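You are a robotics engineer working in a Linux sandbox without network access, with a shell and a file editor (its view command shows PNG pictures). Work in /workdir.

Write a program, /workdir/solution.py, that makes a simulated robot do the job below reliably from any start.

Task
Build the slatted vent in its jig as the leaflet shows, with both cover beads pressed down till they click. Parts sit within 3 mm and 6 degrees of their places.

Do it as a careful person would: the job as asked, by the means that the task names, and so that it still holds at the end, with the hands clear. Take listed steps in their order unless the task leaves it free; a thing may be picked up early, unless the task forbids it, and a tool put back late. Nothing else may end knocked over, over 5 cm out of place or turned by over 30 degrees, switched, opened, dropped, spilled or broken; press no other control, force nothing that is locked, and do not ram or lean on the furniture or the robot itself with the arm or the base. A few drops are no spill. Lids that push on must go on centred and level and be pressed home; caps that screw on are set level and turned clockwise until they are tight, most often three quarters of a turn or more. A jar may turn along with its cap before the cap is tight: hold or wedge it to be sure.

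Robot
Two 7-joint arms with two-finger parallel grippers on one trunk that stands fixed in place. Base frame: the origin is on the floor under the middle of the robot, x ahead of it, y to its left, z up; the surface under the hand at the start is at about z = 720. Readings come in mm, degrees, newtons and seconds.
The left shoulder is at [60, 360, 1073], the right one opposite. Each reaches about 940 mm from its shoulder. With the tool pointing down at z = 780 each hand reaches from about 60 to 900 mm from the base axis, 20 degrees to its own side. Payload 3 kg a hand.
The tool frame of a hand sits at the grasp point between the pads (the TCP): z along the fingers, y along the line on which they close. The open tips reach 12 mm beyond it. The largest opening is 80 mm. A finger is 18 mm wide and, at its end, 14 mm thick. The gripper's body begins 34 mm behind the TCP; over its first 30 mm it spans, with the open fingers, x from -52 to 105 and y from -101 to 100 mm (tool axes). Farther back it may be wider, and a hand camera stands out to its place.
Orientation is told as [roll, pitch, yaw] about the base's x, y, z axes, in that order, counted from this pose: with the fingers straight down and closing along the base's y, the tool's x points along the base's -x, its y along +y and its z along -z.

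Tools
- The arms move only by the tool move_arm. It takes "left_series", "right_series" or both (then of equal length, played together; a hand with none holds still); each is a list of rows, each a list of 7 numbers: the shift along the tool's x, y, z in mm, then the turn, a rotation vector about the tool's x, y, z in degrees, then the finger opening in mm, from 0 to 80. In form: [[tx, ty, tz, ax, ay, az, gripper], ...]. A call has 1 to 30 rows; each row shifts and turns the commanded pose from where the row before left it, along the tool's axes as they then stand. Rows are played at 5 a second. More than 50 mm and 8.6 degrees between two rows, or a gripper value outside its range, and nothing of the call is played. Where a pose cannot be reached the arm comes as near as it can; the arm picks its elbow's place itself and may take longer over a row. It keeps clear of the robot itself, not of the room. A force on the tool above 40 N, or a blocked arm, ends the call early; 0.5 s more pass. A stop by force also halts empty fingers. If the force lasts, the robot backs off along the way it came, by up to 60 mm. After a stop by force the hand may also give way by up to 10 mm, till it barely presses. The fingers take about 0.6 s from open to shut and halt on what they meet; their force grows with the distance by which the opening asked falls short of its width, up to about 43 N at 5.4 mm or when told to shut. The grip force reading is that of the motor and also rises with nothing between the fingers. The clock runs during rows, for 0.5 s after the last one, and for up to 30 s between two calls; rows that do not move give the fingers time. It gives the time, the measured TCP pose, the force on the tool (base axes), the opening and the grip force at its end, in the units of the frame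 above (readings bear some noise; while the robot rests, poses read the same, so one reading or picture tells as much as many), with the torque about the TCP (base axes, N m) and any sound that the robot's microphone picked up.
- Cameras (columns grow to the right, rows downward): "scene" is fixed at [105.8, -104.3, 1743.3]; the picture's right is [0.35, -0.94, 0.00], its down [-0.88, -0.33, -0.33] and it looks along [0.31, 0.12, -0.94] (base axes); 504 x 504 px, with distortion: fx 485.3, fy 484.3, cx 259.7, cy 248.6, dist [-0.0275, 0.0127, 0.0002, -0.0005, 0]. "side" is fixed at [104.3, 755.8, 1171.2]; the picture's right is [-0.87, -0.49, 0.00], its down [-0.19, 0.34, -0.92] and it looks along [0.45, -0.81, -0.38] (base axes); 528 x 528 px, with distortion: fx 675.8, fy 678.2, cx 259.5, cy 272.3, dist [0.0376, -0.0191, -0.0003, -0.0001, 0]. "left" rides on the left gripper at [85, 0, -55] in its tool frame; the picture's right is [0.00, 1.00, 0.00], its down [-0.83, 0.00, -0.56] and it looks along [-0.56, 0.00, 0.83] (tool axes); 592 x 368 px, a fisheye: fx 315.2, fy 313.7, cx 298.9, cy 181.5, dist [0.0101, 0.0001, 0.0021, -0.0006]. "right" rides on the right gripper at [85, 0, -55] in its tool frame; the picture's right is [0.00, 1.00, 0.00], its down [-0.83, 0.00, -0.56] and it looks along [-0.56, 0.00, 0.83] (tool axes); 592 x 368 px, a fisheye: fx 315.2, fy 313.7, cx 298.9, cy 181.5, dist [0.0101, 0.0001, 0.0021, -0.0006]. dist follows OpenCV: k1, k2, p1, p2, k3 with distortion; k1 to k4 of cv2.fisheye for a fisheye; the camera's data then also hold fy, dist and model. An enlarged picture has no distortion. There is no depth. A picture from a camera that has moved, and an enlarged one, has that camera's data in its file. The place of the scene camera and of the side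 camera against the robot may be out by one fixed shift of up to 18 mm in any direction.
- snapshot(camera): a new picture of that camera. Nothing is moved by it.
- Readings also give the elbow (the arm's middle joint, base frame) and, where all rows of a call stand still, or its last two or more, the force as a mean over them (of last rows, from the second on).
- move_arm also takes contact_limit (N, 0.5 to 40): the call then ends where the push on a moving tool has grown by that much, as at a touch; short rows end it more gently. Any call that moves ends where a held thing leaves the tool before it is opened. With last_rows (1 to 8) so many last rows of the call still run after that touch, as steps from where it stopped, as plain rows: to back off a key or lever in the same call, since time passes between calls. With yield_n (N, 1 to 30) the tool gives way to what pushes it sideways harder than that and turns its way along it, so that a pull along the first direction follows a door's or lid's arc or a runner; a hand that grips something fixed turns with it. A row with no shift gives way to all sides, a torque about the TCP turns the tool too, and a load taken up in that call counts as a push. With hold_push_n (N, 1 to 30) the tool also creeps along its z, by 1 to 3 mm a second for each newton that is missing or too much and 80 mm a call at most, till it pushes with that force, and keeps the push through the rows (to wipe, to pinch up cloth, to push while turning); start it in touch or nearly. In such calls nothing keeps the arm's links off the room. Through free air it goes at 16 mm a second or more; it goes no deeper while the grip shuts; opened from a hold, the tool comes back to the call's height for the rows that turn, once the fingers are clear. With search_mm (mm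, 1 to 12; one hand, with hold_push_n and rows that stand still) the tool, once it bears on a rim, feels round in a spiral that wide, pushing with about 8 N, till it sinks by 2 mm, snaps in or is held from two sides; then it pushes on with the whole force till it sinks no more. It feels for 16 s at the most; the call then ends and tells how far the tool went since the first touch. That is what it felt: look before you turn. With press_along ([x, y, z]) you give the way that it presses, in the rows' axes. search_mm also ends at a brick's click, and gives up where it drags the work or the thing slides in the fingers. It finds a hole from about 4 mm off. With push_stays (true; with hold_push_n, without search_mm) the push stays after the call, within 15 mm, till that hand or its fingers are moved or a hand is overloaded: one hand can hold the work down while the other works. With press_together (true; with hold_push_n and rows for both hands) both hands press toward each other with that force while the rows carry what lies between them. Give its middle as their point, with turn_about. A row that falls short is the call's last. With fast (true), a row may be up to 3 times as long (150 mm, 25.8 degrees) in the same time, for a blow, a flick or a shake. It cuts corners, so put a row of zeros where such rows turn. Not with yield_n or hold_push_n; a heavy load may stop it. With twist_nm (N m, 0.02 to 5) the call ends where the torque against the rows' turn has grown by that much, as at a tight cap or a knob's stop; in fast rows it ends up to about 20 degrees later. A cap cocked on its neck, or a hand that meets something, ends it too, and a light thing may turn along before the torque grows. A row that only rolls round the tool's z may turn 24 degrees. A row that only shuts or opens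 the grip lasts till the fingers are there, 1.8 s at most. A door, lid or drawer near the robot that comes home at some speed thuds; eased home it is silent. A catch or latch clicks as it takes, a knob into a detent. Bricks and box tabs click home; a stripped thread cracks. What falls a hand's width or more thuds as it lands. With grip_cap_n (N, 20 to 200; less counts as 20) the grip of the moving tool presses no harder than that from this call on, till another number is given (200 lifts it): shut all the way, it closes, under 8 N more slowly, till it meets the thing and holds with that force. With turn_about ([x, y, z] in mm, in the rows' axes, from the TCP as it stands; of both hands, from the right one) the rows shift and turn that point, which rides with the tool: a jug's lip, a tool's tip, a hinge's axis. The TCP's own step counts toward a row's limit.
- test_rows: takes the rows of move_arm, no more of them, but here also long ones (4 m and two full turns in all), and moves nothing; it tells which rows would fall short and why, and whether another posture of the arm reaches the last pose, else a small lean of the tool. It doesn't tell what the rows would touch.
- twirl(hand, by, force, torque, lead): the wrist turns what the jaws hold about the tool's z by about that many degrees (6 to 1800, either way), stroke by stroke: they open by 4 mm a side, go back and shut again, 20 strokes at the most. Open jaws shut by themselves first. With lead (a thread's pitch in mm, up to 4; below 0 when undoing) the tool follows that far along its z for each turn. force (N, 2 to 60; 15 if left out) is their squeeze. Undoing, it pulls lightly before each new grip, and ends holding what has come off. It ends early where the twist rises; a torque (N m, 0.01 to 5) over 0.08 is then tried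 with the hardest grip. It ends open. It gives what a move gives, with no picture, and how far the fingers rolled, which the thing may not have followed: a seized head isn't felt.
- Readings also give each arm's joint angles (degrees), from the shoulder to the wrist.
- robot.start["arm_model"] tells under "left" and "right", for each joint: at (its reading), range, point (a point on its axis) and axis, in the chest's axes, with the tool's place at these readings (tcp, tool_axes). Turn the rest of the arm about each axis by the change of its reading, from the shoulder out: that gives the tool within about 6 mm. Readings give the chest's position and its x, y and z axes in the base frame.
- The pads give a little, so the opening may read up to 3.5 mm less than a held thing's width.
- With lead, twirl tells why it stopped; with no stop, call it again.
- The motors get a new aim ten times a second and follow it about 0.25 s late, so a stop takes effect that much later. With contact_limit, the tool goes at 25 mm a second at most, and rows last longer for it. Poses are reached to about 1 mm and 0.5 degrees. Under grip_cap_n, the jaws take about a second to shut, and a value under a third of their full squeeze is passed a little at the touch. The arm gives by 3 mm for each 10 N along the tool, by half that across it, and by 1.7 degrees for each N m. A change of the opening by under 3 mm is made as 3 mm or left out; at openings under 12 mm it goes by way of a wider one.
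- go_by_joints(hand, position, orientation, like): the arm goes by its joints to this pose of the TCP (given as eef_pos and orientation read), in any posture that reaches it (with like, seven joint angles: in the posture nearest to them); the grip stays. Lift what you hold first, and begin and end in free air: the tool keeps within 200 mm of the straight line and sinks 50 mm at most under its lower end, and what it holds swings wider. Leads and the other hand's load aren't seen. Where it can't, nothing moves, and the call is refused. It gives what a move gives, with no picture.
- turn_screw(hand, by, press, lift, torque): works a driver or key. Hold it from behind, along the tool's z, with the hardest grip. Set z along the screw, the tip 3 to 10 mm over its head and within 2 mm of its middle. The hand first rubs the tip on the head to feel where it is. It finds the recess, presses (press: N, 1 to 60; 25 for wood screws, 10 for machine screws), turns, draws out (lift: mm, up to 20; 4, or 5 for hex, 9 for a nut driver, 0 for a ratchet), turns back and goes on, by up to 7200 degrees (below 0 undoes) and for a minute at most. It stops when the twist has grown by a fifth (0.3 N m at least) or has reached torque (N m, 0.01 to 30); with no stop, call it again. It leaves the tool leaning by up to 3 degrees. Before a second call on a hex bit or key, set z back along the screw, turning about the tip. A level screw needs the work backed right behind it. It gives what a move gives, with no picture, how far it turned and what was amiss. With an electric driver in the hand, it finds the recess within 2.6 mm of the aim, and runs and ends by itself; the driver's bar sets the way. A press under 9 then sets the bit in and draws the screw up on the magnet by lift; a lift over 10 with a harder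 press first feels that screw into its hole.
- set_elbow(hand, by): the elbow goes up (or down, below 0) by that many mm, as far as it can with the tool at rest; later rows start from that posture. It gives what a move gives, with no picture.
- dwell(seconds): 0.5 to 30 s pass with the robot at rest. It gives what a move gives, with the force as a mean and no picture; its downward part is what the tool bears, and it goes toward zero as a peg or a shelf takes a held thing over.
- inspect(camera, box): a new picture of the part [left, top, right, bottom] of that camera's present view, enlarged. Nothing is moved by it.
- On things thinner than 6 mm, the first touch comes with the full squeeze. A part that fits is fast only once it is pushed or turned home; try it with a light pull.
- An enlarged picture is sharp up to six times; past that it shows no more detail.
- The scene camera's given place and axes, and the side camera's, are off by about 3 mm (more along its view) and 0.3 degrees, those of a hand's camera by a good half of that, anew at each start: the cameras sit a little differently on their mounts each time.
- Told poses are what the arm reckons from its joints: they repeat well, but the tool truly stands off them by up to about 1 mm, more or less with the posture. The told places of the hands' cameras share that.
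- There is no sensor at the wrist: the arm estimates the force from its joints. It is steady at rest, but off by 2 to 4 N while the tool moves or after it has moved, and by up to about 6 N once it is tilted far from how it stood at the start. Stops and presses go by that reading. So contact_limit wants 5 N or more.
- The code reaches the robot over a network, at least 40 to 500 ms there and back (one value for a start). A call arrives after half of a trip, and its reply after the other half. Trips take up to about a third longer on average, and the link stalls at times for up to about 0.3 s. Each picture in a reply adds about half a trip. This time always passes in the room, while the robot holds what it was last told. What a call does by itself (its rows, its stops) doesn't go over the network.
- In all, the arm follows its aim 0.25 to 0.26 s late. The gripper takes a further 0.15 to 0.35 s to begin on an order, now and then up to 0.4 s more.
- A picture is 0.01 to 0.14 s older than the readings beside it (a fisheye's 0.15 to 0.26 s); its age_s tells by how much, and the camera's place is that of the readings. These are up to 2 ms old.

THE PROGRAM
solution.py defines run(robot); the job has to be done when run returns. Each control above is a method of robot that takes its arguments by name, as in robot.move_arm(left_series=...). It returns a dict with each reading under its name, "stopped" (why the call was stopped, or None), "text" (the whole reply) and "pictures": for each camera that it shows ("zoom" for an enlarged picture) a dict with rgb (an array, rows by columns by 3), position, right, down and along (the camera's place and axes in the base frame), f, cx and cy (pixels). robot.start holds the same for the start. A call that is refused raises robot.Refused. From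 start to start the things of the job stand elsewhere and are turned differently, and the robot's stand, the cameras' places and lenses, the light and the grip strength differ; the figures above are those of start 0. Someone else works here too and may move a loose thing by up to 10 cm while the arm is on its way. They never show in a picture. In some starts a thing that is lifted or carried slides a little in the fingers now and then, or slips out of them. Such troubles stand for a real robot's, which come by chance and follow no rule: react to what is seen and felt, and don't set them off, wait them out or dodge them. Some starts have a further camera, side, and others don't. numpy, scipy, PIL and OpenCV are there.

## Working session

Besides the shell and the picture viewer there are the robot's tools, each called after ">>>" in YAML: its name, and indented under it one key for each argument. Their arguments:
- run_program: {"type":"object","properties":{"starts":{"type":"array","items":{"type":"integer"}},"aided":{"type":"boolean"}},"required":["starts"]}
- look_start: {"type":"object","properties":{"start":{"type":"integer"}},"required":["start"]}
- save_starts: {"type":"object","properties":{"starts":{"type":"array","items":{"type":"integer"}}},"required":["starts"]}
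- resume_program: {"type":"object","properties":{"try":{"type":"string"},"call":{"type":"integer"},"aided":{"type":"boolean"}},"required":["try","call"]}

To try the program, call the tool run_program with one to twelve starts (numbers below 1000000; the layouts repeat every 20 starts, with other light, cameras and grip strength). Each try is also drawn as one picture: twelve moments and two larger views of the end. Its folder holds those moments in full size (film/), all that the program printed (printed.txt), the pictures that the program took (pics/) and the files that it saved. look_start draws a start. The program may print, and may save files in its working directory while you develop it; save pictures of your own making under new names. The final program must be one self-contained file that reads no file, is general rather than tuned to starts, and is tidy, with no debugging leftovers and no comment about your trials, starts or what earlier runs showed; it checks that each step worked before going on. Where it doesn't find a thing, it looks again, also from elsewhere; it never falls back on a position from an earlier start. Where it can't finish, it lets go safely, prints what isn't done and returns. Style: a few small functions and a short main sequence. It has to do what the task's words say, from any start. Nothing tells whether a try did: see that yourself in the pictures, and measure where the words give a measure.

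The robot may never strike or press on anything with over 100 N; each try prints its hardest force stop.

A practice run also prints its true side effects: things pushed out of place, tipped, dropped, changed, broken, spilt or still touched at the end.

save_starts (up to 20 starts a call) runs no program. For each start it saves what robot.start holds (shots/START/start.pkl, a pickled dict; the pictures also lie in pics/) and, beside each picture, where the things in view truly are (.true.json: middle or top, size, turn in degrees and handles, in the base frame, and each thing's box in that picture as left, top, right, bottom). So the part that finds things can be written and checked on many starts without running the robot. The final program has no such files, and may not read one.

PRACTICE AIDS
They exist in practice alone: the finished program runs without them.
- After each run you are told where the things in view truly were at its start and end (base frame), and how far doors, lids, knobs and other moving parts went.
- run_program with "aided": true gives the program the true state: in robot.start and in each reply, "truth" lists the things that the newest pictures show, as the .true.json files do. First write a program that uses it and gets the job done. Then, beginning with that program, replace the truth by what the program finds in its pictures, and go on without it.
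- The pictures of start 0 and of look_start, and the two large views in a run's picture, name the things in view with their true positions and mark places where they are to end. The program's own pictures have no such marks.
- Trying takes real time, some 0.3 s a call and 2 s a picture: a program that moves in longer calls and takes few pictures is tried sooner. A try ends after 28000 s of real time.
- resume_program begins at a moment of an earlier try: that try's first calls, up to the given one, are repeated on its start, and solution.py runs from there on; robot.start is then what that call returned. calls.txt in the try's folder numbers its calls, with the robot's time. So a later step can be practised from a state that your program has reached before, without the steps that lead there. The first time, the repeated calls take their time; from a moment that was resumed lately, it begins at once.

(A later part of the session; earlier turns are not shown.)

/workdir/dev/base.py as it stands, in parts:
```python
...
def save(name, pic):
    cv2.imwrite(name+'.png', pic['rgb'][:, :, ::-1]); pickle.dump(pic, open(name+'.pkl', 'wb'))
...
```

>>> run_program:
  starts: [523,528,530,533,535,539,555,520,531,538]
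  aided: true

```text
start 523: the program ran to its end; ended at 854 s after 568 calls; force stops 0; side effects: none; picture: runs/047_start523/film.png
truly, at the start (base frame, mm): far vent stile middle [710.0, -10.0, 759.0], turned -90.0 degrees; dovetailed rail middle [527.0, -200.0, 755.0], turned -90.0 degrees; dovetailed rail middle [693.0, -200.0, 755.0], turned -90.0 degrees; vent slat middle [495.0, 225.0, 754.0], turned 0.0 degrees; vent slat middle [537.0, 225.0, 754.0], turned 0.0 degrees; vent slat middle [579.0, 225.0, 754.0], turned 0.0 degrees; vent slat middle [621.0, 225.0, 754.0], turned 0.0 degrees; vent slat middle [663.0, 225.0, 754.0], turned 0.0 degrees; vent slat middle [705.0, 225.0, 754.0], turned 0.0 degrees; walnut cover bead middle [590.0, -268.0, 753.0], turned 0.0 degrees; walnut cover bead middle [590.0, -315.0, 753.0], turned 0.0 degrees; near vent stile middle [475.0, -10.0, 759.0], turned -90.0 degrees; folded orange t-shirt middle [620.0, 561.0, 749.0], turned -89.0 degrees; folded orange t-shirt middle [626.0, 553.0, 729.0], turned -91.0 degrees; vent kit board middle [610.0, -10.0, 734.0], turned -90.0 degrees
truly, at the end (base frame, mm): far vent stile middle [626.0, -10.0, 759.0], turned -90.0 degrees; dovetailed rail middle [551.0, -118.0, 755.0], turned -90.0 degrees; dovetailed rail middle [550.0, 98.0, 755.0], turned -90.0 degrees; vent slat middle [550.0, -25.0, 756.0], turned 90.0 degrees; vent slat middle [550.0, -55.0, 756.0], turned -90.0 degrees; vent slat middle [550.0, -85.0, 756.0], turned 90.0 degrees; vent slat middle [551.0, 65.0, 756.0], turned 90.0 degrees; vent slat middle [550.0, 5.0, 756.0], turned 90.0 degrees; vent slat middle [550.0, 35.0, 756.0], turned 90.0 degrees; walnut cover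 bead middle [475.0, -10.0, 778.0], turned 90.0 degrees; walnut cover bead middle [626.0, -10.0, 778.0], turned 90.0 degrees; folded orange t-shirt middle [620.0, 561.0, 749.0], turned -89.0 degrees; folded orange t-shirt middle [626.0, 553.0, 729.0], turned -91.0 degrees
DROP 3 carry 12
DROP 4 carry 5
DROP 8 carry 8
DROP 10 carry 5
The vent is built.
calls 568 pics 102 sim 854 real 760

start 528: the program ran to its end; ended at 1076 s after 624 calls; force stops 0; side effects: none; picture: runs/047_start528/film.png
truly, at the start (base frame, mm): far vent stile middle [710.0, 90.0, 759.0], turned -90.0 degrees; dovetailed rail middle [532.0, -290.0, 738.0], turned 64.0 degrees; dovetailed rail middle [511.0, -94.0, 755.0], turned 107.0 degrees; vent slat middle [495.0, 325.0, 754.0], turned 0.0 degrees; vent slat middle [537.0, 325.0, 754.0], turned 0.0 degrees; vent slat middle [579.0, 325.0, 754.0], turned 0.0 degrees; vent slat middle [621.0, 325.0, 754.0], turned 0.0 degrees; vent slat middle [663.0, 325.0, 754.0], turned 0.0 degrees; vent slat middle [705.0, 325.0, 754.0], turned 0.0 degrees; walnut cover bead middle [590.0, -168.0, 753.0], turned 0.0 degrees; walnut cover bead middle [590.0, -215.0, 753.0], turned 0.0 degrees; near vent stile middle [475.0, 90.0, 759.0], turned -90.0 degrees; vent kit board middle [610.0, 90.0, 734.0], turned -90.0 degrees
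truly, at the end (base frame, mm): far vent stile middle [626.0, 90.0, 759.0], turned -90.0 degrees; dovetailed rail middle [551.0, -18.0, 755.0], turned 90.0 degrees; dovetailed rail middle [551.0, 198.0, 755.0], turned -90.0 degrees; vent slat middle [551.0, 105.0, 756.0], turned 90.0 degrees; vent slat middle [550.0, 135.0, 756.0], turned -90.0 degrees; vent slat middle [551.0, 165.0, 756.0], turned 90.0 degrees; vent slat middle [550.0, 15.0, 756.0], turned 90.0 degrees; vent slat middle [551.0, 75.0, 756.0], turned 90.0 degrees; vent slat middle [550.0, 45.0, 756.0], turned 90.0 degrees; walnut cover bead middle [475.0, 90.0, 778.0], turned 90.0 degrees; walnut cover bead middle [626.0, 90.0, 778.0], turned 90.0 degrees; folded orange t-shirt middle [620.0, 661.0, 749.0], turned -89.0 degrees; folded orange t-shirt middle [626.0, 653.0, 729.0], turned -91.0 degrees
DROP 3 carry 3
the slat still lies on its side
DROP 6 carry 15
left arm stopped: stopped in row 3 (left hand): the held thing left the tool; the commanded pose is now the measured one
DROP 7 carry 7
DROP 9 carry 10
The vent is built.
calls 624 pics 116 sim 1076 real 916

start 530: the program ran to its end; ended at 1024 s after 559 calls; force stops 0; side effects: none; picture: runs/047_start530/film.png
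truly, at the start (base frame, mm): far vent stile middle [710.0, 90.0, 759.0], turned -90.0 degrees; dovetailed rail middle [527.0, -100.0, 755.0], turned -90.0 degrees; dovetailed rail middle [663.0, -279.0, 738.0], turned -95.0 degrees; vent slat middle [495.0, 325.0, 754.0], turned 0.0 degrees; vent slat middle [537.0, 325.0, 754.0], turned 0.0 degrees; vent slat middle [579.0, 325.0, 754.0], turned 0.0 degrees; vent slat middle [621.0, 325.0, 754.0], turned 0.0 degrees; vent slat middle [663.0, 325.0, 754.0], turned 0.0 degrees; vent slat middle [705.0, 325.0, 754.0], turned 0.0 degrees; walnut cover bead middle [590.0, -168.0, 753.0], turned 0.0 degrees; walnut cover bead middle [590.0, -215.0, 753.0], turned 0.0 degrees; near vent stile middle [475.0, 90.0, 759.0], turned -90.0 degrees; vent kit board middle [610.0, 90.0, 734.0], turned -90.0 degrees
truly, at the end (base frame, mm): far vent stile middle [625.0, 90.0, 759.0], turned -90.0 degrees; dovetailed rail middle [549.0, -18.0, 755.0], turned -90.0 degrees; dovetailed rail middle [549.0, 198.0, 755.0], turned -90.0 degrees; vent slat middle [549.0, 105.0, 756.0], turned -90.0 degrees; vent slat middle [549.0, 165.0, 756.0], turned 90.0 degrees; vent slat middle [549.0, 75.0, 756.0], turned 90.0 degrees; vent slat middle [549.0, 45.0, 756.0], turned 90.0 degrees; vent slat middle [549.0, 135.0, 756.0], turned 90.0 degrees; vent slat middle [549.0, 15.0, 756.0], turned 90.0 degrees; walnut cover bead middle [474.0, 90.0, 778.0], turned 90.0 degrees; walnut cover bead middle [625.0, 90.0, 778.0], turned 90.0 degrees; folded orange t-shirt middle [620.0, 661.0, 749.0], turned -89.0 degrees; folded orange t-shirt middle [626.0, 653.0, 729.0], turned -91.0 degrees
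DROP 3 carry 15
DROP 4 carry 12
DROP 8 carry 13
DROP 9 carry 14
The vent is built.
calls 559 pics 102 sim 1024 real 869

start 533: the program ran to its end; ended at 933 s after 629 calls; force stops 0; side effects: none; picture: runs/047_start533/film.png
truly, at the start (base frame, mm): far vent stile middle [710.0, -10.0, 759.0], turned -90.0 degrees; dovetailed rail middle [527.0, -200.0, 755.0], turned -90.0 degrees; dovetailed rail middle [693.0, -200.0, 755.0], turned -90.0 degrees; vent slat middle [495.0, 225.0, 754.0], turned 0.0 degrees; vent slat middle [537.0, 225.0, 754.0], turned 0.0 degrees; vent slat middle [579.0, 225.0, 754.0], turned 0.0 degrees; vent slat middle [621.0, 225.0, 754.0], turned 0.0 degrees; vent slat middle [663.0, 225.0, 754.0], turned 0.0 degrees; vent slat middle [705.0, 225.0, 754.0], turned 0.0 degrees; walnut cover bead middle [590.0, -268.0, 753.0], turned 0.0 degrees; walnut cover bead middle [590.0, -315.0, 753.0], turned 0.0 degrees; near vent stile middle [475.0, -10.0, 759.0], turned -90.0 degrees; vent kit board middle [610.0, -10.0, 734.0], turned -90.0 degrees; folded orange t-shirt middle [620.0, 561.0, 749.0], turned -89.0 degrees; folded orange t-shirt middle [626.0, 553.0, 729.0], turned -91.0 degrees
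truly, at the end (base frame, mm): far vent stile middle [626.0, -10.0, 759.0], turned -90.0 degrees; dovetailed rail middle [550.0, -118.0, 755.0], turned -90.0 degrees; dovetailed rail middle [550.0, 99.0, 755.0], turned -90.0 degrees; vent slat middle [495.0, 225.0, 754.0], turned 0.0 degrees; vent slat middle [537.0, 225.0, 754.0], turned 0.0 degrees; vent slat middle [573.0, 190.0, 766.0], turned 17.0 degrees; vent slat middle [549.0, -85.0, 756.0], turned -90.0 degrees; vent slat middle [550.0, -55.0, 756.0], turned 90.0 degrees; vent slat middle [550.0, -25.0, 756.0], turned 90.0 degrees; walnut cover bead middle [590.0, -268.0, 753.0], turned 0.0 degrees; walnut cover bead middle [590.0, -315.0, 753.0], turned 0.0 degrees; folded orange t-shirt middle [620.0, 561.0, 749.0], turned -89.0 degrees; folded orange t-shirt middle [626.0, 553.0, 729.0], turned -91.0 degrees
the fingers do not get down beside the rail
DROP 5 carry 3
DROP 6 carry 2
the fingers do not get down beside the slat
the fingers do not get down beside the slat
the fingers do not get down beside the slat
the fingers do not get down beside the slat
the fingers do not get down beside the slat
the fingers do not get down beside the slat
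the fingers do not get down beside the slat
the fingers do not get down beside the slat
the fingers do not get down beside the slat
a slat could not be fitted. Not fitted: slat, slat, slat, cover bead, cover bead
calls 629 pics 121 sim 933 real 778

start 535: the program ran to its end; ended at 804 s after 565 calls; force stops 0; side effects: none; picture: runs/047_start535/film.png
truly, at the start (base frame, mm): far vent stile middle [760.0, 40.0, 759.0], turned -90.0 degrees; dovetailed rail middle [648.0, -304.0, 738.0], turned 90.0 degrees; dovetailed rail middle [743.0, -150.0, 755.0], turned -90.0 degrees; vent slat middle [545.0, 275.0, 754.0], turned 0.0 degrees; vent slat middle [587.0, 275.0, 754.0], turned 0.0 degrees; vent slat middle [629.0, 275.0, 754.0], turned 0.0 degrees; vent slat middle [671.0, 275.0, 754.0], turned 0.0 degrees; vent slat middle [713.0, 275.0, 754.0], turned 0.0 degrees; vent slat middle [755.0, 275.0, 754.0], turned 0.0 degrees; walnut cover bead middle [640.0, -218.0, 753.0], turned 0.0 degrees; walnut cover bead middle [640.0, -265.0, 753.0], turned 0.0 degrees; near vent stile middle [525.0, 40.0, 759.0], turned -90.0 degrees; vent kit board middle [660.0, 40.0, 734.0], turned -90.0 degrees; folded orange t-shirt middle [670.0, 611.0, 749.0], turned -89.0 degrees; folded orange t-shirt middle [676.0, 603.0, 729.0], turned -91.0 degrees
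truly, at the end (base frame, mm): far vent stile middle [676.0, 39.0, 759.0], turned -90.0 degrees; dovetailed rail middle [600.0, -68.0, 755.0], turned 90.0 degrees; dovetailed rail middle [600.0, 147.0, 755.0], turned -90.0 degrees; vent slat middle [600.0, 54.0, 756.0], turned 90.0 degrees; vent slat middle [601.0, 84.0, 756.0], turned 90.0 degrees; vent slat middle [600.0, -6.0, 756.0], turned 90.0 degrees; vent slat middle [600.0, 114.0, 756.0], turned 90.0 degrees; vent slat middle [600.0, -36.0, 756.0], turned -90.0 degrees; vent slat middle [600.0, 24.0, 756.0], turned -90.0 degrees; walnut cover bead middle [525.0, 40.0, 778.0], turned 90.0 degrees; walnut cover bead middle [676.0, 39.0, 778.0], turned 90.0 degrees; folded orange t-shirt middle [670.0, 611.0, 749.0], turned -89.0 degrees; folded orange t-shirt middle [676.0, 603.0, 729.0], turned -91.0 degrees
DROP 3 carry 7
DROP 5 carry 5
DROP 8 carry 15
DROP 10 carry 2
The vent is built.
calls 565 pics 102 sim 804 real 739

start 539: the program ran to its end; ended at 818 s after 566 calls; force stops 0; side effects: none; picture: runs/047_start539/film.png
truly, at the start (base frame, mm): far vent stile middle [710.0, 140.0, 759.0], turned -90.0 degrees; dovetailed rail middle [518.0, -55.0, 755.0], turned -108.0 degrees; dovetailed rail middle [693.0, -50.0, 755.0], turned -90.0 degrees; vent slat middle [495.0, 375.0, 754.0], turned 0.0 degrees; vent slat middle [537.0, 375.0, 754.0], turned 0.0 degrees; vent slat middle [579.0, 375.0, 754.0], turned 0.0 degrees; vent slat middle [621.0, 375.0, 754.0], turned 0.0 degrees; vent slat middle [663.0, 375.0, 754.0], turned 0.0 degrees; vent slat middle [705.0, 375.0, 754.0], turned 0.0 degrees; walnut cover bead middle [590.0, -118.0, 753.0], turned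 0.0 degrees; walnut cover bead middle [590.0, -165.0, 753.0], turned 0.0 degrees; near vent stile middle [475.0, 140.0, 759.0], turned -90.0 degrees; vent kit board middle [610.0, 140.0, 734.0], turned -90.0 degrees; folded orange t-shirt middle [620.0, 711.0, 749.0], turned -89.0 degrees; folded orange t-shirt middle [626.0, 703.0, 729.0], turned -91.0 degrees
truly, at the end (base frame, mm): far vent stile middle [626.0, 140.0, 759.0], turned -90.0 degrees; dovetailed rail middle [551.0, 32.0, 755.0], turned -90.0 degrees; dovetailed rail middle [551.0, 248.0, 755.0], turned -90.0 degrees; vent slat middle [551.0, 155.0, 756.0], turned 90.0 degrees; vent slat middle [551.0, 185.0, 756.0], turned 90.0 degrees; vent slat middle [551.0, 65.0, 756.0], turned 90.0 degrees; vent slat middle [551.0, 215.0, 756.0], turned -90.0 degrees; vent slat middle [551.0, 125.0, 756.0], turned -90.0 degrees; vent slat middle [551.0, 95.0, 756.0], turned 90.0 degrees; walnut cover bead middle [475.0, 140.0, 778.0], turned 90.0 degrees; walnut cover bead middle [626.0, 140.0, 778.0], turned -90.0 degrees; folded orange t-shirt middle [620.0, 711.0, 749.0], turned -89.0 degrees; folded orange t-shirt middle [626.0, 703.0, 729.0], turned -91.0 degrees
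DROP 3 carry 6
DROP 4 carry 9
DROP 6 carry 3
DROP 10 carry 11
The vent is built.
calls 566 pics 102 sim 818 real 755

start 555: the program ran to its end; ended at 1431 s after 885 calls; force stops 0; side effects: none; picture: runs/047_start555/film.png
truly, at the start (base frame, mm): far vent stile middle [760.0, 40.0, 759.0], turned -90.0 degrees; dovetailed rail middle [648.0, -304.0, 738.0], turned 90.0 degrees; dovetailed rail middle [743.0, -150.0, 755.0], turned -90.0 degrees; vent slat middle [545.0, 275.0, 754.0], turned 0.0 degrees; vent slat middle [587.0, 275.0, 754.0], turned 0.0 degrees; vent slat middle [629.0, 275.0, 754.0], turned 0.0 degrees; vent slat middle [671.0, 275.0, 754.0], turned 0.0 degrees; vent slat middle [713.0, 275.0, 754.0], turned 0.0 degrees; vent slat middle [755.0, 275.0, 754.0], turned 0.0 degrees; walnut cover bead middle [640.0, -218.0, 753.0], turned 0.0 degrees; walnut cover bead middle [640.0, -265.0, 753.0], turned 0.0 degrees; near vent stile middle [525.0, 40.0, 759.0], turned -90.0 degrees; vent kit board middle [660.0, 40.0, 734.0], turned -90.0 degrees
truly, at the end (base frame, mm): far vent stile middle [676.0, 40.0, 759.0], turned -90.0 degrees; dovetailed rail middle [601.0, -68.0, 755.0], turned 90.0 degrees; dovetailed rail middle [601.0, 148.0, 755.0], turned -90.0 degrees; vent slat middle [601.0, 85.0, 756.0], turned 90.0 degrees; vent slat middle [600.0, 55.0, 756.0], turned 90.0 degrees; vent slat middle [601.0, 115.0, 756.0], turned 90.0 degrees; vent slat middle [601.0, -35.0, 756.0], turned -90.0 degrees; vent slat middle [600.0, 25.0, 756.0], turned 90.0 degrees; vent slat middle [600.0, -5.0, 756.0], turned 90.0 degrees; walnut cover bead middle [642.0, -214.0, 753.0], turned 0.0 degrees;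 walnut cover bead middle [640.0, -248.0, 753.0], turned 4.0 degrees; folded orange t-shirt middle [670.0, 611.0, 749.0], turned -89.0 degrees; folded orange t-shirt middle [676.0, 603.0, 729.0], turned -91.0 degrees
DROP 5 carry 9
the fallen part is not in the fingers
the slat still lies on its side
DROP 6 carry 14
DROP 7 carry 14
DROP 9 carry 1
the fingers do not get down beside the cover bead
the fingers do not get down beside the cover bead
the fingers do not get down beside the cover bead
the fingers do not get down beside the cover bead
the fingers do not get down beside the cover bead
the fingers do not get down beside the cover bead
the fingers do not get down beside the cover bead
the fingers do not get down beside the cover bead
the fingers do not get down beside the cover bead
a cover bead could not be fitted. Not fitted: cover bead, cover bead
calls 885 pics 158 sim 1431 real 1186

start 520: the program ran to its end; ended at 1795 s after 928 calls; force stops 2, the hardest at 40 N; side effects: none; picture: runs/047_start520/film.png
truly, at the start (base frame, mm): far vent stile middle [622.0, 176.0, 759.0], turned -86.0 degrees; dovetailed rail middle [411.0, -359.0, 738.0], turned -58.0 degrees; dovetailed rail middle [367.0, -167.0, 755.0], turned 82.0 degrees; vent slat middle [345.0, 275.0, 754.0], turned 0.0 degrees; vent slat middle [387.0, 275.0, 754.0], turned 0.0 degrees; vent slat middle [429.0, 275.0, 754.0], turned 0.0 degrees; vent slat middle [471.0, 275.0, 754.0], turned 0.0 degrees; vent slat middle [513.0, 275.0, 754.0], turned 0.0 degrees; vent slat middle [555.0, 275.0, 754.0], turned 0.0 degrees; walnut cover bead middle [440.0, -218.0, 753.0], turned 0.0 degrees; walnut cover bead middle [440.0, -265.0, 753.0], turned 0.0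 degrees; vent leaflet middle [788.0, 43.0, 853.0], turned -93.0 degrees; vent kit board middle [460.0, 40.0, 734.0], turned -90.0 degrees; near vent stile middle [325.0, 40.0, 759.0], turned -90.0 degrees; folded orange t-shirt middle [470.0, 611.0, 749.0], turned -89.0 degrees; folded orange t-shirt middle [476.0, 603.0, 729.0], turned -91.0 degrees
truly, at the end (base frame, mm): far vent stile middle [476.0, 39.0, 759.0], turned -90.0 degrees; dovetailed rail middle [401.0, 147.0, 755.0], turned -90.0 degrees; dovetailed rail middle [400.0, -69.0, 755.0], turned -90.0 degrees; vent slat middle [400.0, 54.0, 756.0], turned 90.0 degrees; vent slat middle [400.0, -6.0, 756.0], turned 90.0 degrees; vent slat middle [400.0, 24.0, 756.0], turned 90.0 degrees; vent slat middle [400.0, 114.0, 756.0], turned -90.0 degrees; vent slat middle [399.0, 84.0, 756.0], turned 90.0 degrees; vent slat middle [401.0, -36.0, 756.0], turned 90.0 degrees; walnut cover bead middle [439.0, -213.0, 753.0], turned 1.0 degrees; walnut cover bead middle [442.0, -252.0, 753.0], turned 0.0 degrees; folded orange t-shirt middle [470.0, 611.0, 749.0], turned -89.0 degrees; folded orange t-shirt middle [476.0, 603.0, 729.0], turned -91.0 degrees; orange t-shirt middle [774.0, 619.0, 763.0], its own corners (two of the hem, then the upper outer ends) [[684.0, 595.0, 723.0], [780.0, 630.0, 722.0], [687.0, 509.0, 729.0], [707.0, 676.0, 721.0]], the middle of its top edge [877.0, 588.0, 722.0], 12% lying open
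DROP 4 carry 11
DROP 6 carry 10
the slat still lies on its side
DROP 8 carry 13
DROP 9 carry 1
the fallen part lay too close to something to be gripped
the fingers do not get down beside the cover bead
the fingers do not get down beside the cover bead
the fingers do not get down beside the cover bead
the fingers do not get down beside the cover bead
the fingers do not get down beside the cover bead
the fingers do not get down beside the cover bead
the fingers do not get down beside the cover bead
the fingers do not get down beside the cover bead
a cover bead could not be fitted. Not fitted: cover bead, cover bead
calls 928 pics 149 sim 1795 real 1335

start 531: the program ran to its end; ended at 974 s after 630 calls; force stops 0; side effects: none; picture: runs/047_start531/film.png
truly, at the start (base frame, mm): far vent stile middle [660.0, 140.0, 759.0], turned -90.0 degrees; dovetailed rail middle [478.0, -27.0, 755.0], turned 98.0 degrees; dovetailed rail middle [483.0, -224.0, 738.0], turned -105.0 degrees; vent slat middle [445.0, 375.0, 754.0], turned 0.0 degrees; vent slat middle [487.0, 375.0, 754.0], turned 0.0 degrees; vent slat middle [529.0, 375.0, 754.0], turned 0.0 degrees; vent slat middle [571.0, 375.0, 754.0], turned 0.0 degrees; vent slat middle [613.0, 375.0, 754.0], turned 0.0 degrees; vent slat middle [655.0, 375.0, 754.0], turned 0.0 degrees; walnut cover bead middle [540.0, -118.0, 753.0], turned 0.0 degrees; walnut cover bead middle [540.0, -165.0, 753.0], turned 0.0 degrees; near vent stile middle [425.0, 140.0, 759.0], turned -90.0 degrees; vent kit board middle [560.0, 140.0, 734.0], turned -90.0 degrees
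truly, at the end (base frame, mm): far vent stile middle [575.0, 140.0, 759.0], turned -90.0 degrees; dovetailed rail middle [500.0, 32.0, 755.0], turned -90.0 degrees; dovetailed rail middle [499.0, 248.0, 755.0], turned -90.0 degrees; vent slat middle [499.0, 185.0, 756.0], turned -90.0 degrees; vent slat middle [499.0, 125.0, 756.0], turned 90.0 degrees; vent slat middle [499.0, 65.0, 756.0], turned 90.0 degrees; vent slat middle [498.0, 215.0, 756.0], turned 90.0 degrees; vent slat middle [498.0, 155.0, 756.0], turned 90.0 degrees; vent slat middle [499.0, 95.0, 756.0], turned -90.0 degrees; walnut cover bead middle [424.0, 140.0, 778.0], turned 90.0 degrees; walnut cover bead middle [575.0, 140.0, 777.0], turned 90.0 degrees; folded orange t-shirt middle [570.0, 711.0, 749.0], turned -89.0 degrees; folded orange t-shirt middle [576.0, 703.0, 729.0], turned -91.0 degrees
DROP 3 carry 11
DROP 4 carry 2
the fallen part is not in the fingers
DROP 7 carry 13
DROP 9 carry 6
A cover bead lies flat, but it was not heard to click.
The vent is built.
calls 630 pics 106 sim 974 real 877

start 538: the program ran to its end; ended at 1322 s after 696 calls; force stops 0; side effects: none; picture: runs/047_start538/film.png
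truly, at the start (base frame, mm): far vent stile middle [610.0, 140.0, 759.0], turned -90.0 degrees; dovetailed rail middle [427.0, -50.0, 755.0], turned -90.0 degrees; dovetailed rail middle [593.0, -50.0, 755.0], turned -90.0 degrees; vent slat middle [395.0, 375.0, 754.0], turned 0.0 degrees; vent slat middle [437.0, 375.0, 754.0], turned 0.0 degrees; vent slat middle [479.0, 375.0, 754.0], turned 0.0 degrees; vent slat middle [521.0, 375.0, 754.0], turned 0.0 degrees; vent slat middle [563.0, 375.0, 754.0], turned 0.0 degrees; vent slat middle [605.0, 375.0, 754.0], turned 0.0 degrees; walnut cover bead middle [490.0, -118.0, 753.0], turned 0.0 degrees; walnut cover bead middle [490.0, -165.0, 753.0], turned 0.0 degrees; vent leaflet middle [832.0, 163.0, 853.0], turned -88.0 degrees; vent kit board middle [510.0, 140.0, 734.0], turned -90.0 degrees; near vent stile middle [375.0, 140.0, 759.0], turned -90.0 degrees; buffing cloth middle [848.0, -264.0, 739.0], its own corners [[828.0, -112.0, 729.0], [837.0, -274.0, 721.0], [895.0, -373.0, 721.0], [774.0, -236.0, 721.0]], 27% lying open
truly, at the end (base frame, mm): far vent stile middle [526.0, 140.0, 759.0], turned -90.0 degrees; dovetailed rail middle [451.0, 32.0, 755.0], turned -90.0 degrees; dovetailed rail middle [451.0, 248.0, 755.0], turned -90.0 degrees; vent slat middle [450.0, 65.0, 756.0], turned 90.0 degrees; vent slat middle [450.0, 155.0, 756.0], turned 90.0 degrees; vent slat middle [450.0, 215.0, 756.0], turned 90.0 degrees; vent slat middle [450.0, 185.0, 756.0], turned 90.0 degrees; vent slat middle [449.0, 125.0, 756.0], turned 90.0 degrees; vent slat middle [451.0, 95.0, 756.0], turned -90.0 degrees; walnut cover bead middle [375.0, 141.0, 778.0], turned 90.0 degrees; walnut cover bead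 middle [526.0, 140.0, 778.0], turned 90.0 degrees; folded orange t-shirt middle [520.0, 711.0, 749.0], turned -89.0 degrees; folded orange t-shirt middle [526.0, 703.0, 729.0], turned -91.0 degrees
left arm stopped: stopped in row 3 (left hand): the held thing left the tool; the commanded pose is now the measured one
DROP 4 carry 13
left arm stopped: stopped in row 5 (left hand): the held thing left the tool; the commanded pose is now the measured one
the slat still lies on its side
left arm stopped: stopped in row 8 (left hand): the held thing left the tool; the commanded pose is now the measured one
left arm stopped: stopped in row 6 (left hand): the held thing left the tool; the commanded pose is now the measured one
DROP 5 carry 3
DROP 6 carry 2
DROP 10 carry 4
The vent is built.
calls 696 pics 127 sim 1322 real 1084
```

```bash
cd /workdir/runs; for r in 047_start533 047_start555 047_start520 047_start531; do echo == $r; grep -E "PRINT|STRAY|DROP|stop|guarded (feel|drag|hand|put)|FOUND|SEATED bead" $r/log.txt | cut -c1-260 | awk -v r=$r 'BEGIN{p=0} (r~/533/&&/DROP 6/)||(r!~/533/&&/DROP 9/){p=1} p' | head -22; done
```

```text
== 047_start533
418.2 PRINT DROP 6 carry 2
447.9    STRAY slat views 62 spot [568. 158. 836.] -> None  TRUTH [([573.0, 190.0, 766.0], 17.0, 10)]
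474.4    call 335 stop: stopped in row 2 (left hand): the force on the tool changed by as much heard: None [537.0, 224.5, 789.1] [1.5, 0.4, -0.4]
474.4 PRINT the fingers do not get down beside the slat
503.0    STRAY slat views 69 spot [537. 224. 789.] -> None  TRUTH [([573.0, 190.0, 766.0], 17.0, 10)]
532.2    call 374 stop: stopped in row 2 (left hand): the force on the tool changed by as much heard: None [538.0, 224.3, 790.1] [3.2, 0.2, 4.3]
532.2 PRINT the fingers do not get down beside the slat
561.3    STRAY slat views 76 spot [538. 224. 790.] -> None  TRUTH [([573.0, 189.0, 766.0], 17.0, 10)]
589.4    call 411 stop: stopped in row 2 (left hand): the force on the tool changed by as much heard: None [537.6, 223.5, 789.3] [1.7, 0.4, -0.3]
589.4 PRINT the fingers do not get down beside the slat
616.6    STRAY slat views 83 spot [538. 224. 789.] -> None  TRUTH [([573.0, 189.0, 766.0], 17.0, 10)]
644.0    call 447 stop: stopped in row 2 (left hand): the force on the tool changed by as much heard: None [538.5, 224.6, 789.7] [0.5, -1.8, 3.3]
644.0 PRINT the fingers do not get down beside the slat
672.0    STRAY slat views 90 spot [538. 225. 790.] -> None  TRUTH [([573.0, 189.0, 766.0], 17.0, 10)]
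699.8    call 483 stop: stopped in row 2 (left hand): the force on the tool changed by as much heard: None [536.8, 224.5, 788.6] [1.0, 0.1, -0.8]
699.8 PRINT the fingers do not get down beside the slat
729.7    STRAY slat views 97 spot [537. 224. 789.] -> None  TRUTH [([573.0, 189.0, 766.0], 17.0, 10)]
757.3    call 519 stop: stopped in row 2 (left hand): the force on the tool changed by as much heard: None [537.5, 225.0, 788.5] [1.3, -0.6, 0.7]
757.3 PRINT the fingers do not get down beside the slat
786.0    STRAY slat views 104 spot [538. 225. 788.] -> None  TRUTH [([573.0, 190.0, 766.0], 17.0, 10)]
814.1    call 555 stop: stopped in row 2 (left hand): the force on the tool changed by as much heard: None [537.3, 224.1, 789.3] [2.3, -0.7, 0.4]
814.1 PRINT the fingers do not get down beside the slat
== 047_start555
782.6 PRINT DROP 9 carry 1
815.2    STRAY bead views 99 spot [ 641. -189.  812.] -> None  TRUTH []
858.9    call 560 stop: stopped in row 2 (right hand): the force on the tool changed by as muc heard: None [640.6, -248.7, 770.6] [0.7, -0.3, -0.1]
858.9 PRINT the fingers do not get down beside the cover bead
889.8    STRAY bead views 106 spot [ 641. -249.  771.] -> None  TRUTH []
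933.0    call 601 stop: stopped in row 2 (right hand): the force on the tool changed by as muc heard: None [640.5, -248.9, 770.8] [1.3, -0.2, 2.8]
933.0 PRINT the fingers do not get down beside the cover bead
961.5    STRAY bead views 113 spot [ 640. -249.  771.] -> None  TRUTH []
1002.7    call 641 stop: stopped in row 2 (right hand): the force on the tool changed by as muc heard: None [640.4, -248.6, 770.6] [1.8, 0.0, -0.2]
1002.7 PRINT the fingers do not get down beside the cover bead
1031.5    STRAY bead views 120 spot [ 640. -249.  771.] -> None  TRUTH []
1073.6    call 682 stop: stopped in row 2 (right hand): the force on the tool changed by as muc heard: None [640.9, -249.3, 770.3] [1.7, 0.5, 0.7]
1073.6 PRINT the fingers do not get down beside the cover bead
1103.0    STRAY bead views 127 spot [ 641. -249.  770.] -> None  TRUTH []
1144.5    call 722 stop: stopped in row 2 (right hand): the force on the tool changed by as muc heard: None [640.4, -248.7, 770.7] [1.6, 0.1, -0.3]
1144.5 PRINT the fingers do not get down beside the cover bead
1172.4    STRAY bead views 134 spot [ 640. -249.  771.] -> None  TRUTH []
1213.8    call 762 stop: stopped in row 2 (right hand): the force on the tool changed by as muc heard: None [640.4, -248.2, 770.6] [1.3, 0.7, 0.8]
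1213.8 PRINT the fingers do not get down beside the cover bead
1241.8    STRAY bead views 141 spot [ 640. -248.  771.] -> None  TRUTH []
1282.2    call 802 stop: stopped in row 2 (right hand): the force on the tool changed by as muc heard: None [640.5, -248.8, 770.6] [0.5, 0.9, 0.6]
1282.2 PRINT the fingers do not get down beside the cover bead
== 047_start520
916.3 PRINT DROP 9 carry 1
952.3    FOUND 0.43
952.3    STRAY bead views 93 spot [ 441. -189.  813.] -> [ 441. -202.  749.  -71.    0.    1.] | bead est-true [ 1.4 10.4 -5.3] tilt 0 TRUTH []
976.0    call 522 stop: stopped in row 11 (right hand): the force on the tool changed by as mu heard: None [532.2, -214.5, 774.3] [-1.1, -0.4, -0.5]
976.0    guarded feel_down left [  0.65   0.24 -18.74  -0.03  -0.02  -0.04] True
997.3    call 531 stop: stopped in row 11 (left hand): the force on the tool changed by as muc heard: None [352.1, -217.7, 774.1] [-0.6, 1.0, 2.9]
997.3    guarded feel_down left [ -0.53  -0.89 -18.45   0.03  -0.01  -0.26] True
1017.5    call 540 stop: stopped in row 12 (right hand): the force on the tool changed by as mu heard: None [532.0, -208.4, 771.5] [-0.5, 0.2, 1.4]
1017.5    guarded feel_down left [  0.55   0.17 -15.85   0.3   -0.11  -0.04] True
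1037.0    call 548 stop: stopped in row 13 (left hand): the force on the tool changed by as muc heard: None [351.5, -210.8, 771.5] [-1.0, -0.2, 2.1]
1037.0    guarded feel_down left [ -0.03   0.09 -15.54   0.3    0.31   0.07] True
1056.2    call 556 stop: stopped in row 12 (right hand): the force on the tool changed by as mu heard: None [487.5, -214.7, 774.4] [0.4, -0.2, 0.0]
1056.2    guarded feel_down left [  0.96  -0.21 -18.62  -0.13   0.2   -0.33] True
1070.0    call 562 stop: stopped in row 11 (right hand): the force on the tool changed by as mu heard: None [396.6, -216.1, 774.4] [0.2, -0.9, -1.5]
1070.0    guarded feel_down left [ -0.04   0.12 -18.5    0.13   0.02   0.27] True
1085.4    call 568 stop: stopped in row 12 (right hand): the force on the tool changed by as mu heard: None [486.7, -208.6, 771.5] [-1.5, -1.8, 2.0]
1085.4    guarded feel_down left [  0.25  -0.3  -15.74  -0.1    0.09  -0.05] True
1100.3    call 575 stop: stopped in row 12 (right hand): the force on the tool changed by as mu heard: None [395.7, -209.7, 771.3] [-0.3, -0.1, -0.1]
1100.3    guarded feel_down left [  0.76   0.52 -15.38   0.3    0.38   0.38] True
1114.3    call 581 stop: stopped in row 11 (right hand): the force on the tool changed by as mu heard: None [444.0, -215.2, 774.4] [-0.5, -0.8, -0.4]
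1114.3    guarded feel_down left [ -0.05  -0.33 -18.51   0.17  -0.02   0.27] True
1125.1    call 587 stop: stopped in row 13 (right hand): the force on the tool changed by as mu heard: None [444.1, -209.0, 771.2] [-1.0, 0.5, 0.5]
== 047_start531
762.8 PRINT DROP 9 carry 6
785.3    FOUND 0.52
785.3    STRAY bead views 93 spot [539.  38. 813.] -> [559. -43. 762.  14.   6.  43.] | bead est-true [-0.5  0.6  0.7] tilt 164 TRUTH [([558.0, -43.0, 757.0], 43.0, 164)]
816.7    guarded feel_down left [-0.04  0.04 -0.22 -0.13 -0.12 -0.13] False
826.4    call 542 stop: stopped in row 10 (right hand): the force on the tool changed by as mu heard: None [642.9, 108.0, 749.4] [0.2, 0.8, 1.3]
826.4    guarded put_down left [ -0.     0.33 -25.7    0.    -0.     0.  ] True
873.5    call 577 stop: stopped in row 24 (left hand): the force on the tool changed by as muc heard: None [574.5, 80.4, 794.2] [-0.2, 0.0, -0.7]
881.5    call 580 stop: stopped in row 22 (left hand): the force on the tool changed by as muc heard: None [572.8, 199.6, 794.1] [0.6, 0.5, 1.4]
890.4    call 583 stop: stopped in row 25 (left hand): the force on the tool changed by as muc heard: None [573.7, 80.8, 794.1] [-1.4, 0.7, -0.6]
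898.9    call 586 stop: stopped in row 25 (left hand): the force on the tool changed by as muc heard: None [573.4, 199.7, 794.1] [0.5, -0.7, -0.6]
907.9    call 589 stop: stopped in row 26 (left hand): the force on the tool changed by as muc heard: None [574.4, 80.3, 793.9] [-1.6, 1.0, 3.5]
916.7    call 592 stop: stopped in row 25 (left hand): the force on the tool changed by as muc heard: None [574.1, 199.4, 794.1] [-0.3, 0.7, 3.6]
919.8 PRINT A cover bead lies flat, but it was not heard to click.
959.1    call 622 stop: stopped in row 23 (right hand): the force on the tool changed by as mu heard: snap [424.5, 79.2, 794.2] [0.9, -1.0, 2.0]
967.5    call 625 stop: stopped in row 24 (right hand): the force on the tool changed by as mu heard: None [423.2, 199.8, 794.6] [0.9, 0.2, 2.4]
970.6 PRINT The vent is built.
```

```bash
cd /workdir/runs; python - <<'E'
from PIL import Image
ims=[Image.open(f'047_start{s}/film.png') for s in (533,555,520)]
out=Image.new('RGB',(1280,1200))
for i,im in enumerate(ims): out.paste(im.crop((0,600,1280,1000)),(0,400*i))
out.save('../dev/v.png')
E
```

```text
(no output)
```

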